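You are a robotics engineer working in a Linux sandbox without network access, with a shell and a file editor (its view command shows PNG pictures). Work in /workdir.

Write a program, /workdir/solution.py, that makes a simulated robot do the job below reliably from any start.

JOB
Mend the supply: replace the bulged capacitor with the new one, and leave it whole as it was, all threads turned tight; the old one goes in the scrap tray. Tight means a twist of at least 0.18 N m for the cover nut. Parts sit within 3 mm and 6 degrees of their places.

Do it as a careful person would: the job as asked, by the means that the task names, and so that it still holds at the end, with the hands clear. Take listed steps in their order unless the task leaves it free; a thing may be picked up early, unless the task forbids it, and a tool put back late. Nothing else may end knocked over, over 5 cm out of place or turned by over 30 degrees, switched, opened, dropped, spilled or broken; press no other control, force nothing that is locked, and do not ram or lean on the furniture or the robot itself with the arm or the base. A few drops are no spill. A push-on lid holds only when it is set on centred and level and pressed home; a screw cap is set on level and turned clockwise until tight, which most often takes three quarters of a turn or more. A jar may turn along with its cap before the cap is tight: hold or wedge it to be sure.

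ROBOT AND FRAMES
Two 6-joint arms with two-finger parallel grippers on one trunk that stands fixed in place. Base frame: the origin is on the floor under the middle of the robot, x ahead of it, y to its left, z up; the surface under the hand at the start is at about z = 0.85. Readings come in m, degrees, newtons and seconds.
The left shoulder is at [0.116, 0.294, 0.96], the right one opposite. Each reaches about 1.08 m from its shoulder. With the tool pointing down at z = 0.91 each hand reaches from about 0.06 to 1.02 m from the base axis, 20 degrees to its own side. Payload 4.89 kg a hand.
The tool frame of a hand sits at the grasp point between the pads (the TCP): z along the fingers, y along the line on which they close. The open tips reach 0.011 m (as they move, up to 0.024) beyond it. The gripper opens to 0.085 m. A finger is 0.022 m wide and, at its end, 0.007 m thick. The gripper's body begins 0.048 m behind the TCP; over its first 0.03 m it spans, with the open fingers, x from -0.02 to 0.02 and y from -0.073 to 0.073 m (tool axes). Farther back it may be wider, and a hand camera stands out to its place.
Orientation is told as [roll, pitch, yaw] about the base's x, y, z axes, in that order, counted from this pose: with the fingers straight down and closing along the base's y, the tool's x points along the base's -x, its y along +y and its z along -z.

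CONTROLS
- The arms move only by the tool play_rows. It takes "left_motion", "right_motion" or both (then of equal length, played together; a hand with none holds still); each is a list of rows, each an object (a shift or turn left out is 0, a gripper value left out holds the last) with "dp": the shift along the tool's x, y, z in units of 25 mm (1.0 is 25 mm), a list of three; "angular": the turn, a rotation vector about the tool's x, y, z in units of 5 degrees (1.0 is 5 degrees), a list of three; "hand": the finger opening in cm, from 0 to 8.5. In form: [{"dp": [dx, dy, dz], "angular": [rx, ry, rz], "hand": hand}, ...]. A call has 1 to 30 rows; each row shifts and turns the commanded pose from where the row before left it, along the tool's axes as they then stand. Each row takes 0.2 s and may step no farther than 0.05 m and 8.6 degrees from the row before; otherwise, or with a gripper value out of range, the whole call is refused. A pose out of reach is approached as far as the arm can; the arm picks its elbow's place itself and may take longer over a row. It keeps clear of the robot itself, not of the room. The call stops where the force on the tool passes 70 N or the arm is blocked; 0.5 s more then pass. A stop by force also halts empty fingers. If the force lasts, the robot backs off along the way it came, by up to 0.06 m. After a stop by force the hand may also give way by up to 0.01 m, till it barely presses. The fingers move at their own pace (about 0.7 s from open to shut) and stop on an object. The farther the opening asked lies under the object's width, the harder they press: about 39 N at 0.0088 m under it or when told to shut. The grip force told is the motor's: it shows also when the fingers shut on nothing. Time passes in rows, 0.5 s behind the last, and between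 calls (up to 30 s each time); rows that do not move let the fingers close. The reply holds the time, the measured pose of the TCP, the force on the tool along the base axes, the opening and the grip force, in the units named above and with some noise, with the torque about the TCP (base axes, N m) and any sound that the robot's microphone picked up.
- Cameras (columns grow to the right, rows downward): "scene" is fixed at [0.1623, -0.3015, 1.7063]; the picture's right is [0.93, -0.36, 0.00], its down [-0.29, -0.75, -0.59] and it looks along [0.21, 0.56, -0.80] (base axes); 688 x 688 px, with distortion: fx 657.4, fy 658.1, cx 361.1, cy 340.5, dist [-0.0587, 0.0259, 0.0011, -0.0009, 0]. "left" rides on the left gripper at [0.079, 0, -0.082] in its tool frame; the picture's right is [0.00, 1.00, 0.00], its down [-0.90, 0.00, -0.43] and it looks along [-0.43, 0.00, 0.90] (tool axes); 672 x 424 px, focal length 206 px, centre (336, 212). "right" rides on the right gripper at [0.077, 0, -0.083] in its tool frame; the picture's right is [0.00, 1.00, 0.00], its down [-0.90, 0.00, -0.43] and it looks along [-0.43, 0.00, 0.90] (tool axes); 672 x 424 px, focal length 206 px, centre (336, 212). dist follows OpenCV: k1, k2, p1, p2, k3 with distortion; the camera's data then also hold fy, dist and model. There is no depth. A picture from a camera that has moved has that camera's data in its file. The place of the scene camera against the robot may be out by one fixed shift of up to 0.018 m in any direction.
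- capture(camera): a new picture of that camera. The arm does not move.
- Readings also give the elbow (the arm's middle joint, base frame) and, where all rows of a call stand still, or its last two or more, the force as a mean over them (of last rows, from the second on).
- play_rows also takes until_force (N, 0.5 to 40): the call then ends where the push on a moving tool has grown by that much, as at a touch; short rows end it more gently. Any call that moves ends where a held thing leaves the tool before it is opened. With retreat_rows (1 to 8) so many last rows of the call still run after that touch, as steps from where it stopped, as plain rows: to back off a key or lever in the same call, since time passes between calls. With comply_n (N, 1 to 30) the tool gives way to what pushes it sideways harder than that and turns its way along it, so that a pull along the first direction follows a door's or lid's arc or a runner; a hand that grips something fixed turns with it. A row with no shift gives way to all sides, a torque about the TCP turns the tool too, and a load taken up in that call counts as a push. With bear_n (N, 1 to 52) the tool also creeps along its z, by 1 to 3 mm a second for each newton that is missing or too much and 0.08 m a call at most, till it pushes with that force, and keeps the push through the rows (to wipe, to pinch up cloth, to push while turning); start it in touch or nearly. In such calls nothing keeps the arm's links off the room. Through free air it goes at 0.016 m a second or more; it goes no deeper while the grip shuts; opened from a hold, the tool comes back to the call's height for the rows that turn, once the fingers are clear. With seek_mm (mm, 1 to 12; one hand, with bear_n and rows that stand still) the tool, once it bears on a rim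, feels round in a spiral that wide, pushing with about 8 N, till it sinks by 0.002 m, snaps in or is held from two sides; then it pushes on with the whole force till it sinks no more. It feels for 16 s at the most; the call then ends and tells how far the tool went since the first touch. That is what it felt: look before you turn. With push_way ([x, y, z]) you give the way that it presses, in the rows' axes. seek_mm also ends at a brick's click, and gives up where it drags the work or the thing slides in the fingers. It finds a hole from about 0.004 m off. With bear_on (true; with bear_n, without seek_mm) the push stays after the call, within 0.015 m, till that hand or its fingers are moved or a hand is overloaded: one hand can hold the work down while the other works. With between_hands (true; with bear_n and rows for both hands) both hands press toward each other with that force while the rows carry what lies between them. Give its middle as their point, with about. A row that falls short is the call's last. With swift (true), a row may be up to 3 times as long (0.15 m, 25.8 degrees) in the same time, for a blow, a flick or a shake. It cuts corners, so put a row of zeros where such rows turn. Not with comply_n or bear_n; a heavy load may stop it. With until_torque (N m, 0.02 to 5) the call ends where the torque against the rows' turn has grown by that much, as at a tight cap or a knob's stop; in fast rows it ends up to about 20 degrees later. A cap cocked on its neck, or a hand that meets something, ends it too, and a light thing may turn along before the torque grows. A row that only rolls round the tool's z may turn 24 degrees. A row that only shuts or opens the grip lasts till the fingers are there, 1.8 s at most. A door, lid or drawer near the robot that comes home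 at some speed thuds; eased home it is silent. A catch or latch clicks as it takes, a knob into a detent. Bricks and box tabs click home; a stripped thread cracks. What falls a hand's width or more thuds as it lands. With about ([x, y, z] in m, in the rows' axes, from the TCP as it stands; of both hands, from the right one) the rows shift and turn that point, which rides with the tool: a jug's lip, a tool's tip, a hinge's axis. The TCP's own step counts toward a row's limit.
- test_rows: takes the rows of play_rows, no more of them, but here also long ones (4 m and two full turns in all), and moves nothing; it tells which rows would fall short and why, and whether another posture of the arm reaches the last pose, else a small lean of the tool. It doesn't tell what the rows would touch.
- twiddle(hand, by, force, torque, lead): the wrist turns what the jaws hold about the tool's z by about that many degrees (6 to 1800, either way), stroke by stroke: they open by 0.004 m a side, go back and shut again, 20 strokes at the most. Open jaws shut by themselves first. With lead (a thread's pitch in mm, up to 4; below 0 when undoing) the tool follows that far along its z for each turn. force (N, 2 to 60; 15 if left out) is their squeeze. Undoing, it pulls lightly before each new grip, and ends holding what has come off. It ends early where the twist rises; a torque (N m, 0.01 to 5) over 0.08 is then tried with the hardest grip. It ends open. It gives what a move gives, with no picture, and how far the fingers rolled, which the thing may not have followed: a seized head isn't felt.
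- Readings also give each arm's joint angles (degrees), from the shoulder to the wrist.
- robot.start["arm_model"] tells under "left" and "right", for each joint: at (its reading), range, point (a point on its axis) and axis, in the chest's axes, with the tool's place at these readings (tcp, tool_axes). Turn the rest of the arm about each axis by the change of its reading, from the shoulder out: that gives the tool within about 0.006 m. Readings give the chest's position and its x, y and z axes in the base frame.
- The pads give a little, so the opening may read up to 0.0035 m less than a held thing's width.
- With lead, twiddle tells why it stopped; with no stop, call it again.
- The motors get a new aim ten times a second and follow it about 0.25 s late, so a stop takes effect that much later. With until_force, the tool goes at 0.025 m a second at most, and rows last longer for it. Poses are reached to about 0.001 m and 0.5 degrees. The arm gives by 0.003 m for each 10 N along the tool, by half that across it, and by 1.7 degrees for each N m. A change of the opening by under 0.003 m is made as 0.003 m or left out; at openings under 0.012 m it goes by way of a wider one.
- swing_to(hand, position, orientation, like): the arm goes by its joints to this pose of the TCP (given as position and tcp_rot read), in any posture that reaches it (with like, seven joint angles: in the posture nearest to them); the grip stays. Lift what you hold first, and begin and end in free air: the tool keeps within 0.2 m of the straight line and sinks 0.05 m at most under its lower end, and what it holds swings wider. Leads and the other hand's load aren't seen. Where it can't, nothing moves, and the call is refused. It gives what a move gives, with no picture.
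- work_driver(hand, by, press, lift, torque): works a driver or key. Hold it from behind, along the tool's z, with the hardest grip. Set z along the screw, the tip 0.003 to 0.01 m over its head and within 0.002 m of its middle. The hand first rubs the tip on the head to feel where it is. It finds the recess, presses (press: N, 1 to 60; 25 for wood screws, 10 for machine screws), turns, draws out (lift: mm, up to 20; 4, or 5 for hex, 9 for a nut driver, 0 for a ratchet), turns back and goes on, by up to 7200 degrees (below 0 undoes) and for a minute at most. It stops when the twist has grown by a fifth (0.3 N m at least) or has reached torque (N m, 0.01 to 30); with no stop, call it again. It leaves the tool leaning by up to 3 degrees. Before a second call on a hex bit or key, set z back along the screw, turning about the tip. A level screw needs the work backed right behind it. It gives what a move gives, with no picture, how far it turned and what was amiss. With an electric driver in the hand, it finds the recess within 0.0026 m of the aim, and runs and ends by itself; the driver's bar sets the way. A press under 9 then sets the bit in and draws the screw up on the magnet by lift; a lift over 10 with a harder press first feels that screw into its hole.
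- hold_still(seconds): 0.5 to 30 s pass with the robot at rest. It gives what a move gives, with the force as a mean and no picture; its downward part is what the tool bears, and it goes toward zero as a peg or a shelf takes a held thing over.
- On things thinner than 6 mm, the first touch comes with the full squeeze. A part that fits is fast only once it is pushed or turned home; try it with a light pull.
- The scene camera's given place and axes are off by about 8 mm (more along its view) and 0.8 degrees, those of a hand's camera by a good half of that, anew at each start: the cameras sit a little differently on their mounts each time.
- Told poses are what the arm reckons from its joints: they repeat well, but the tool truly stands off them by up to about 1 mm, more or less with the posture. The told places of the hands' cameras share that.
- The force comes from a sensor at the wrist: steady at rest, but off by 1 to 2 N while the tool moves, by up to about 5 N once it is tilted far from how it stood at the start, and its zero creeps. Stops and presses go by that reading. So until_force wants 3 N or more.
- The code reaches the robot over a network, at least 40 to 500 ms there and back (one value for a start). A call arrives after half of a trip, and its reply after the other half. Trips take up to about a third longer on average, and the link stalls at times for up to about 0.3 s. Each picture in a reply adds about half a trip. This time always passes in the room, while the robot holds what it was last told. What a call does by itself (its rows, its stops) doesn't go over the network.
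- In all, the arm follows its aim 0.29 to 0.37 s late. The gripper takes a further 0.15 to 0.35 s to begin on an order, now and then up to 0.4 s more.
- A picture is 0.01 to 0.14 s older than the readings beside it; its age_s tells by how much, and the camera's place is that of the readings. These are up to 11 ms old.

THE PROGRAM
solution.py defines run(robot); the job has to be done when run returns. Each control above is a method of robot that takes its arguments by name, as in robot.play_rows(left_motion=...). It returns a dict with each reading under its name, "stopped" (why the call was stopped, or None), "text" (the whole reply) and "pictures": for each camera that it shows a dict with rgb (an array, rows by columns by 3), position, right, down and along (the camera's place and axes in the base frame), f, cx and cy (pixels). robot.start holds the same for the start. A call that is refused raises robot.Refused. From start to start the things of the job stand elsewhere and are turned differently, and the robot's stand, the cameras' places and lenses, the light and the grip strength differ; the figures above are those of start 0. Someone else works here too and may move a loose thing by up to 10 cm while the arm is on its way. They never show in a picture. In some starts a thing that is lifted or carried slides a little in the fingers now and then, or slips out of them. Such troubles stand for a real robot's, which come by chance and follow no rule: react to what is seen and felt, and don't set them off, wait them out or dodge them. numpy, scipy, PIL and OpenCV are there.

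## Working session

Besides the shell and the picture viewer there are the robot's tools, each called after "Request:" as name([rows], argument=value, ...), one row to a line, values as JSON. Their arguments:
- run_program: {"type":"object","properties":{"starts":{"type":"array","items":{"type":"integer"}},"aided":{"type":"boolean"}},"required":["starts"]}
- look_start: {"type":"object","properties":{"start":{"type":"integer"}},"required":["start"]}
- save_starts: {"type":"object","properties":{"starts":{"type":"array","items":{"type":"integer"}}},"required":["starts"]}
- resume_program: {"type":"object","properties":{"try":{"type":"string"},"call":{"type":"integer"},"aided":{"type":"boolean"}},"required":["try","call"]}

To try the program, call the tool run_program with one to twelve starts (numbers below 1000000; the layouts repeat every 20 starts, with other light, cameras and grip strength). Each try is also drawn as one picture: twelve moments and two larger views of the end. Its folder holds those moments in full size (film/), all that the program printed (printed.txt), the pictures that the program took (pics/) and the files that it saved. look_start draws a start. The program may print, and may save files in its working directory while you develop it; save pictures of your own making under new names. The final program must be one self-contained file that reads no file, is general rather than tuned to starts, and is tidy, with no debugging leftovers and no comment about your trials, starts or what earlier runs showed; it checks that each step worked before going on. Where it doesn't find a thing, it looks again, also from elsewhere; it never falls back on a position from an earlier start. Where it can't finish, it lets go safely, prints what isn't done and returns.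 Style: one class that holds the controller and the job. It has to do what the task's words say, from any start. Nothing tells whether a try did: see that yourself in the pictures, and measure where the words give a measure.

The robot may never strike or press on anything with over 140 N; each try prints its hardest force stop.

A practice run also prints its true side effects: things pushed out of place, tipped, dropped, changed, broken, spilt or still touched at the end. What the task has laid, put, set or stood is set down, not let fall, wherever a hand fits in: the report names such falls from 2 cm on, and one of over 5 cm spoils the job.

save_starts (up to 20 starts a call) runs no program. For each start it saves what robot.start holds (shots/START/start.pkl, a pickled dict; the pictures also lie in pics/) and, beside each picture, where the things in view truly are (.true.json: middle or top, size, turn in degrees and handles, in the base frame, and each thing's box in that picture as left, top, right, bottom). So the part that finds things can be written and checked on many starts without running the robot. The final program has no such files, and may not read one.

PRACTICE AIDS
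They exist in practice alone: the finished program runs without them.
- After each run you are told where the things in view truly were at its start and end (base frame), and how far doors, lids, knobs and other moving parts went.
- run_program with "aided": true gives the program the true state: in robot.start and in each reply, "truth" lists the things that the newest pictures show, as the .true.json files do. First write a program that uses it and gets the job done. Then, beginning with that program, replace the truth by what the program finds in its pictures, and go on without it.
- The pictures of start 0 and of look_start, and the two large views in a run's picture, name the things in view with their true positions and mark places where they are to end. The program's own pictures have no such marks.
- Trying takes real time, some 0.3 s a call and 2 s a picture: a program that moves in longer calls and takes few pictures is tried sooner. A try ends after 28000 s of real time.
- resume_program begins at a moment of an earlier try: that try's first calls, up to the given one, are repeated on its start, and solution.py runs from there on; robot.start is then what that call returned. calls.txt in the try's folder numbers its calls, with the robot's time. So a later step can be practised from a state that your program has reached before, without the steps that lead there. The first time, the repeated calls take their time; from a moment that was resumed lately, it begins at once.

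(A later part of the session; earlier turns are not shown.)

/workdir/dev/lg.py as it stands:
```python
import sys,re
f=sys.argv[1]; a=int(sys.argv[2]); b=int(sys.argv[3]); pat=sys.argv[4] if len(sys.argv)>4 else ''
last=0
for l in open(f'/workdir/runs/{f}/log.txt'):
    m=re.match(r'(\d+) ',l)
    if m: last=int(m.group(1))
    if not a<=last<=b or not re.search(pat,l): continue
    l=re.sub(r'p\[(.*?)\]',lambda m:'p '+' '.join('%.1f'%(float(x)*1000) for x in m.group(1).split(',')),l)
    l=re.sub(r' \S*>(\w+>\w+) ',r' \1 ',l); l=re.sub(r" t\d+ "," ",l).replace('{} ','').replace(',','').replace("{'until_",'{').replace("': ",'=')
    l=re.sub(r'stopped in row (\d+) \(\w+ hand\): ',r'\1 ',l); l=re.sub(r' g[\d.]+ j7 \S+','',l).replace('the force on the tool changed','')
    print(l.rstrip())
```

```bash
cd /workdir/dev; python3 lg.py 023_start24 225 300 | cut -c1-170
```

```text
225 r reach>feel {force=4.0} p 410.2 -289.1 875.8 r[-0.2 -0.1 0.0] F[0.0 0.1 0.7] M[-0.02 -0.02 0.0] w0.0403
226 PIC right attempt>put_on_nut>fetch_nut>look
NOTE nut offset [-0.0541  0.2678]
227 r grasp>fingers p 410.3 -289.1 876.0 r[-0.2 -0.2 0.0] F[0.0 0.0 0.7] M[-0.02 -0.02 0.0] w0.026
228 r rise>move p 410.8 -288.2 969.7 r[-0.2 -0.1 0.0] F[-0.6 0.2 -0.2] M[-0.05 -0.09 0.0] w0.026
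229 r travel>move p 416.1 41.5 974.5 r[0.1 0.1 -177.1] F[-0.3 -0.1 -0.2] M[0.0 -0.06 -0.01] w0.026
230 PIC right attempt>put_on_nut>set_on_stud>look
231 r set_on_stud>move p 415.9 41.9 972.2 r[0.2 0.0 -177.0] F[-0.7 0.3 -0.2] M[-0.06 -0.11 0.0] w0.026
232 r lower>feel {force=4.0} p 417.0 41.2 964.5 r[0.2 0.1 -177.0] F[-0.4 0.2 0.3] M[-0.06 -0.07 0.0] w0.026
233 r lower>feel {force=4.0} p 415.7 41.8 950.8 r[0.2 0.0 -177.0] F[-0.5 -0.2 0.9] M[0.08 -0.03 0.02] w0.026 STOP 15 the force on the tool change
NOTE nut high 0.0007 [0. 0. 0.]
234 r lower>feel {force=4.0} p 415.7 41.8 950.8 r[0.1 0.0 -177.0] F[-1.9 2.8 0.6] M[0.06 -0.03 0.01] w0.026 STOP 4
235 r set_on_stud>press p 415.7 41.8 950.8 r[0.1 0.0 -177.0] F[-2.3 2.3 3.0] M[0.05 -0.01 0.0] w0.026
236 r tighten>twist {torque=0.12} p 415.8 41.6 950.2 r[0.1 0.1 -104.8] F[-1.7 3.2 0.3] M[0.01 -0.02 0.03] w0.026
237 r tighten>regrip p 416.5 40.6 949.4 r[-0.2 -0.2 -176.9] F[0.1 -0.1 -0.2] M[-0.01 0.01 0.0] w0.0364
238 r grasp>fingers p 416.3 41.6 949.8 r[-0.4 -0.2 -177.0] F[-0.2 4.1 0.3] M[0.0 -0.05 -0.03] w0.0255
239 r tighten>twist {torque=0.12} p 416.2 42.2 949.0 r[-0.2 0.1 -104.8] F[-2.9 4.7 0.4] M[0.05 -0.09 0.02] w0.0255
240 r tighten>regrip p 417.3 40.7 949.2 r[-0.2 -0.1 -176.9] F[-0.5 0.2 0.4] M[-0.05 -0.07 0.0] w0.0359
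241 r grasp>fingers p 416.8 41.6 949.4 r[-0.3 -0.1 -176.9] F[-0.1 3.5 0.0] M[0.02 -0.03 0.0] w0.0255
242 r tighten>twist {torque=0.12} p 416.2 42.6 948.6 r[-0.2 0.4 -105.1] F[-0.4 7.2 -0.4] M[-0.01 -0.07 0.03] w0.0252
243 r tighten>regrip p 416.7 40.4 948.5 r[0.0 -0.1 -176.6] F[0.0 -0.2 -0.2] M[0.02 -0.02 -0.01] w0.0364
244 r grasp>fingers p 416.8 41.9 948.8 r[-0.2 0.0 -176.7] F[-0.2 4.0 0.0] M[0.04 -0.05 0.0] w0.0255
245 r tighten>twist {torque=0.12} p 415.9 42.4 948.2 r[0.0 0.3 -104.9] F[-2.2 4.8 -0.2] M[-0.04 -0.06 0.01] w0.0255
246 r tighten>regrip p 416.6 40.1 947.6 r[-0.2 -0.2 -176.8] F[-0.5 0.3 0.2] M[-0.06 -0.08 0.0] w0.0364
247 r grasp>fingers p 416.5 41.5 948.1 r[-0.4 -0.1 -176.9] F[-0.4 4.7 -0.1] M[0.02 -0.04 0.02] w0.0255
248 r tighten>twist {torque=0.12} p 416.0 42.4 947.1 r[0.0 0.4 -105.0] F[-3.6 4.7 0.1] M[-0.03 -0.11 0.02] w0.0255
249 r tighten>regrip p 416.5 40.6 947.2 r[0.0 -0.2 -176.9] F[-0.3 0.0 0.3] M[-0.02 -0.06 0.01] w0.0359
250 r grasp>fingers p 416.8 41.8 947.5 r[-0.1 -0.2 -177.0] F[1.0 4.3 0.0] M[-0.02 -0.05 0.0] w0.026
251 r tighten>twist {torque=0.12} p 415.9 42.4 946.8 r[0.0 0.3 -104.6] F[-3.1 4.7 0.0] M[-0.04 -0.07 0.03] w0.026
252 r tighten>regrip p 416.9 40.5 946.9 r[-0.1 -0.1 -176.9] F[-0.2 0.0 0.0] M[-0.02 -0.03 0.01] w0.0364
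253 r grasp>fingers p 416.6 41.8 947.0 r[-0.3 0.0 -177.0] F[-0.6 3.9 0.7] M[-0.02 -0.07 -0.01] w0.0255
254 r tighten>twist {torque=0.12} p 416.1 42.6 946.3 r[-0.1 0.5 -105.1] F[-0.5 7.1 -0.2] M[-0.05 -0.02 0.03] w0.0255
255 r tighten>regrip p 416.5 40.0 945.8 r[0.0 -0.3 -176.7] F[0.0 0.0 0.0] M[-0.01 0.0 0.0] w0.0359
256 r grasp>fingers p 416.6 41.7 946.3 r[-0.2 -0.2 -176.8] F[-0.1 4.8 -0.2] M[0.08 -0.02 -0.01] w0.0255
257 r tighten>twist {torque=0.12} p 416.1 41.8 945.8 r[0.2 -0.4 47.6] F[1.6 1.3 0.0] M[0.15 -0.03 -0.1] w0.0255 STOP 8 the torque grew by the amount
258 r tighten>torque {'seconds=0.5} p 416.1 41.8 945.8 r[0.1 -0.3 50.1] F[2.1 2.3 0.1] M[0.22 0.08 -0.02] w0.0255
259 r tighten>torque {'seconds=0.5} p 416.1 41.8 945.8 r[0.1 -0.3 50.1] F[3.6 3.5 0.1] M[-0.06 -0.24 0.02] w0.0255
NOTE torque [-0.02  0.02]
260 r tighten>twist {torque=0.12} p 415.8 41.5 945.8 r[0.1 -0.3 41.4] F[-0.3 -0.9 0.3] M[0.05 0.08 -0.22] w0.0255 STOP 2 the torque grew by the amount
261 r tighten>torque {'seconds=0.5} p 415.8 41.5 945.8 r[0.1 -0.3 41.7] F[-1.7 -1.9 0.5] M[0.08 0.08 -0.11] w0.0255
262 r tighten>torque {'seconds=0.5} p 415.8 41.5 945.8 r[0.1 -0.3 41.8] F[-2.7 -1.5 1.2] M[0.1 0.11 -0.09] w0.0255
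NOTE torque [-0.11 -0.09]
263 r tighten>twist p 415.8 41.6 945.8 r[0.0 -0.3 30.2] F[-0.8 -0.9 0.5] M[0.12 -0.01 0.25] w0.0255
264 r tighten>torque {'seconds=0.5} p 415.8 41.6 945.8 r[0.0 -0.3 29.9] F[0.1 -0.4 0.1] M[-0.12 0.06 0.04] w0.0255
265 r tighten>torque {'seconds=0.5} p 415.8 41.6 945.7 r[0.0 -0.3 29.8] F[-0.5 -0.8 0.0] M[0.27 0.06 0.03] w0.0255
NOTE torque [0.04 0.03]
266 r tighten>twist {torque=0.12} p 415.8 41.6 945.6 r[0.1 -0.3 27.5] F[-0.3 0.6 0.1] M[0.0 -0.03 -0.39] w0.0255 STOP 2 the torque grew by the amount
267 r tighten>torque {'seconds=0.5} p 415.8 41.6 945.6 r[0.0 -0.4 28.4] F[-0.1 -0.1 0.7] M[-0.25 -0.01 -0.16] w0.0252
268 r tighten>torque {'seconds=0.5} p 415.8 41.6 945.6 r[0.1 -0.3 28.5] F[0.0 1.1 0.1] M[-0.3 -0.16 -0.03] w0.0252
NOTE torque [-0.16 -0.03]
269 r tighten>twist p 415.9 41.7 945.6 r[0.0 -0.3 17.0] F[-0.8 -1.0 0.4] M[0.13 -0.08 0.25] w0.026
270 r tighten>torque {'seconds=0.5} p 415.9 41.7 945.6 r[0.0 -0.3 16.6] F[0.3 0.5 -0.1] M[-0.19 -0.09 0.14] w0.026
271 r tighten>torque {'seconds=0.5} p 415.9 41.7 945.6 r[0.0 -0.3 16.5] F[0.5 0.8 -0.1] M[-0.19 -0.09 0.07] w0.026
NOTE torque [0.14 0.07]
272 r tighten>twist p 415.9 41.8 945.5 r[0.0 -0.4 5.2] F[0.1 0.0 0.5] M[-0.19 0.0 0.28] w0.0252
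273 r tighten>torque {'seconds=0.5} p 415.8 41.8 945.5 r[0.0 -0.3 4.8] F[0.7 1.7 0.0] M[-0.31 -0.05 0.18] w0.0252
274 r tighten>torque {'seconds=0.5} p 415.8 41.8 945.5 r[0.0 -0.3 4.8] F[-0.8 -0.5 0.1] M[0.24 -0.1 0.08] w0.0252
NOTE torque [0.18 0.08]
275 r tighten>twist p 415.9 41.7 945.4 r[0.3 -0.1 -6.8] F[0.4 0.6 -0.1] M[-0.14 -0.06 0.35] w0.026
276 r tighten>torque {'seconds=0.5} p 415.9 41.8 945.4 r[0.2 -0.1 -7.2] F[-0.4 0.3 1.0] M[-0.32 0.07 0.05] w0.026
277 r tighten>torque {'seconds=0.5} p 415.9 41.8 945.4 r[0.2 -0.1 -7.3] F[-1.3 -0.6 0.6] M[0.19 -0.11 0.05] w0.026
NOTE torque [0.05 0.05]
278 r tighten>twist {torque=0.12} p 415.9 41.8 945.3 r[0.1 -0.1 -8.3] F[-1.4 0.1 1.4] M[-0.34 -0.04 -0.32] w0.0255 STOP 2 the torque grew by the amount
279 r tighten>torque {'seconds=0.5} p 415.9 41.8 945.3 r[0.1 -0.1 -7.8] F[-0.7 0.1 1.1] M[-0.35 0.03 -0.17] w0.0255
280 r tighten>torque {'seconds=0.5} p 415.9 41.8 945.3 r[0.1 -0.1 -7.7] F[-1.5 -0.8 1.6] M[0.05 -0.02 -0.15] w0.0255
NOTE torque [-0.17 -0.15]
281 r tighten>twist p 415.9 41.9 945.3 r[0.1 -0.2 -18.9] F[-0.5 0.2 0.3] M[0.11 -0.14 0.32] w0.0255
282 r tighten>torque {'seconds=0.5} p 415.9 41.9 945.3 r[0.1 -0.1 -19.3] F[0.2 1.3 0.2] M[-0.32 0.02 0.12] w0.0255
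283 r tighten>torque {'seconds=0.5} p 415.9 41.9 945.3 r[0.0 -0.1 -19.3] F[-0.7 0.6 0.7] M[-0.33 0.07 0.07] w0.0255
NOTE torque [0.12 0.07]
284 r tighten>twist p 415.7 42.0 945.4 r[0.0 -0.2 -31.1] F[-0.1 0.6 0.2] M[-0.19 -0.02 0.24] w0.0255
285 r tighten>torque {'seconds=0.5} p 415.7 42.0 945.4 r[0.0 -0.1 -31.3] F[-1.9 -0.7 1.6] M[0.05 -0.11 0.04] w0.0255
286 r tighten>torque {'seconds=0.5} p 415.6 42.0 945.3 r[0.0 -0.1 -31.4] F[0.0 1.2 0.0] M[-0.34 0.07 0.0] w0.0255
NOTE torque [0.04 0.  ]
287 r tighten>twist {torque=0.12} p 415.7 42.0 945.3 r[0.0 -0.1 -32.8] F[-0.7 0.1 1.4] M[-0.22 0.03 -0.33] w0.0255 STOP 2 the torque grew by the amount
288 r tighten>torque {'seconds=0.5} p 415.7 42.0 945.3 r[0.0 -0.1 -32.3] F[-0.8 -0.4 0.7] M[0.19 -0.22 -0.12] w0.0255
289 r tighten>torque {'seconds=0.5} p 415.7 42.0 945.3 r[0.0 -0.1 -32.2] F[-1.3 -0.5 0.7] M[0.16 -0.22 -0.09] w0.0255
NOTE torque [-0.12 -0.09]
290 r tighten>twist p 415.6 42.2 945.2 r[0.0 -0.1 -43.2] F[-0.5 0.2 0.7] M[-0.16 0.01 0.41] w0.0255
291 r tighten>torque {'seconds=0.5} p 415.6 42.2 945.2 r[0.0 -0.1 -43.7] F[1.0 1.7 0.0] M[-0.16 0.08 0.22] w0.0255
292 r tighten>torque {'seconds=0.5} p 415.6 42.2 945.2 r[0.0 -0.1 -43.8] F[-1.8 -0.7 1.7] M[-0.11 -0.02 0.11] w0.0255
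NOTE torque [0.22 0.11]
293 r tighten>twist p 415.6 42.4 945.2 r[0.0 -0.1 -55.5] F[-0.1 0.1 0.3] M[-0.01 -0.03 0.29] w0.026
294 r tighten>torque {'seconds=0.5} p 415.6 42.4 945.2 r[0.0 -0.1 -55.8] F[-0.4 -0.2 0.5] M[0.23 -0.22 0.05] w0.026
295 r tighten>torque {'seconds=0.5} p 415.6 42.4 945.1 r[0.0 -0.1 -55.9] F[-1.2 -0.8 1.9] M[-0.1 0.0 0.01] w0.026
NOTE torque [0.05 0.01]
296 r tighten>twist {torque=0.12} p 415.6 42.3 945.1 r[0.0 -0.1 -58.2] F[-0.1 0.5 0.1] M[-0.05 -0.02 -0.33] w0.0255 STOP 2 the torque grew by the amount
297 r tighten>torque {'seconds=0.5} p 415.6 42.3 945.1 r[-0.1 -0.2 -57.6] F[-1.0 -0.6 1.9] M[-0.21 0.01 -0.12] w0.0255
298 r tighten>torque {'seconds=0.5} p 415.6 42.3 945.1 r[0.0 -0.2 -57.5] F[0.2 -0.1 0.2] M[0.21 -0.16 -0.03] w0.0255
NOTE torque [-0.12 -0.03]
299 r tighten>twist p 415.8 42.4 945.0 r[0.0 -0.2 -68.6] F[-0.6 -0.2 0.3] M[0.0 -0.12 0.38] w0.0255
300 r tighten>torque {'seconds=0.5} p 415.8 42.4 945.0 r[0.0 -0.1 -68.9] F[-1.7 -0.4 1.2] M[-0.15 -0.07 0.16] w0.0255
```

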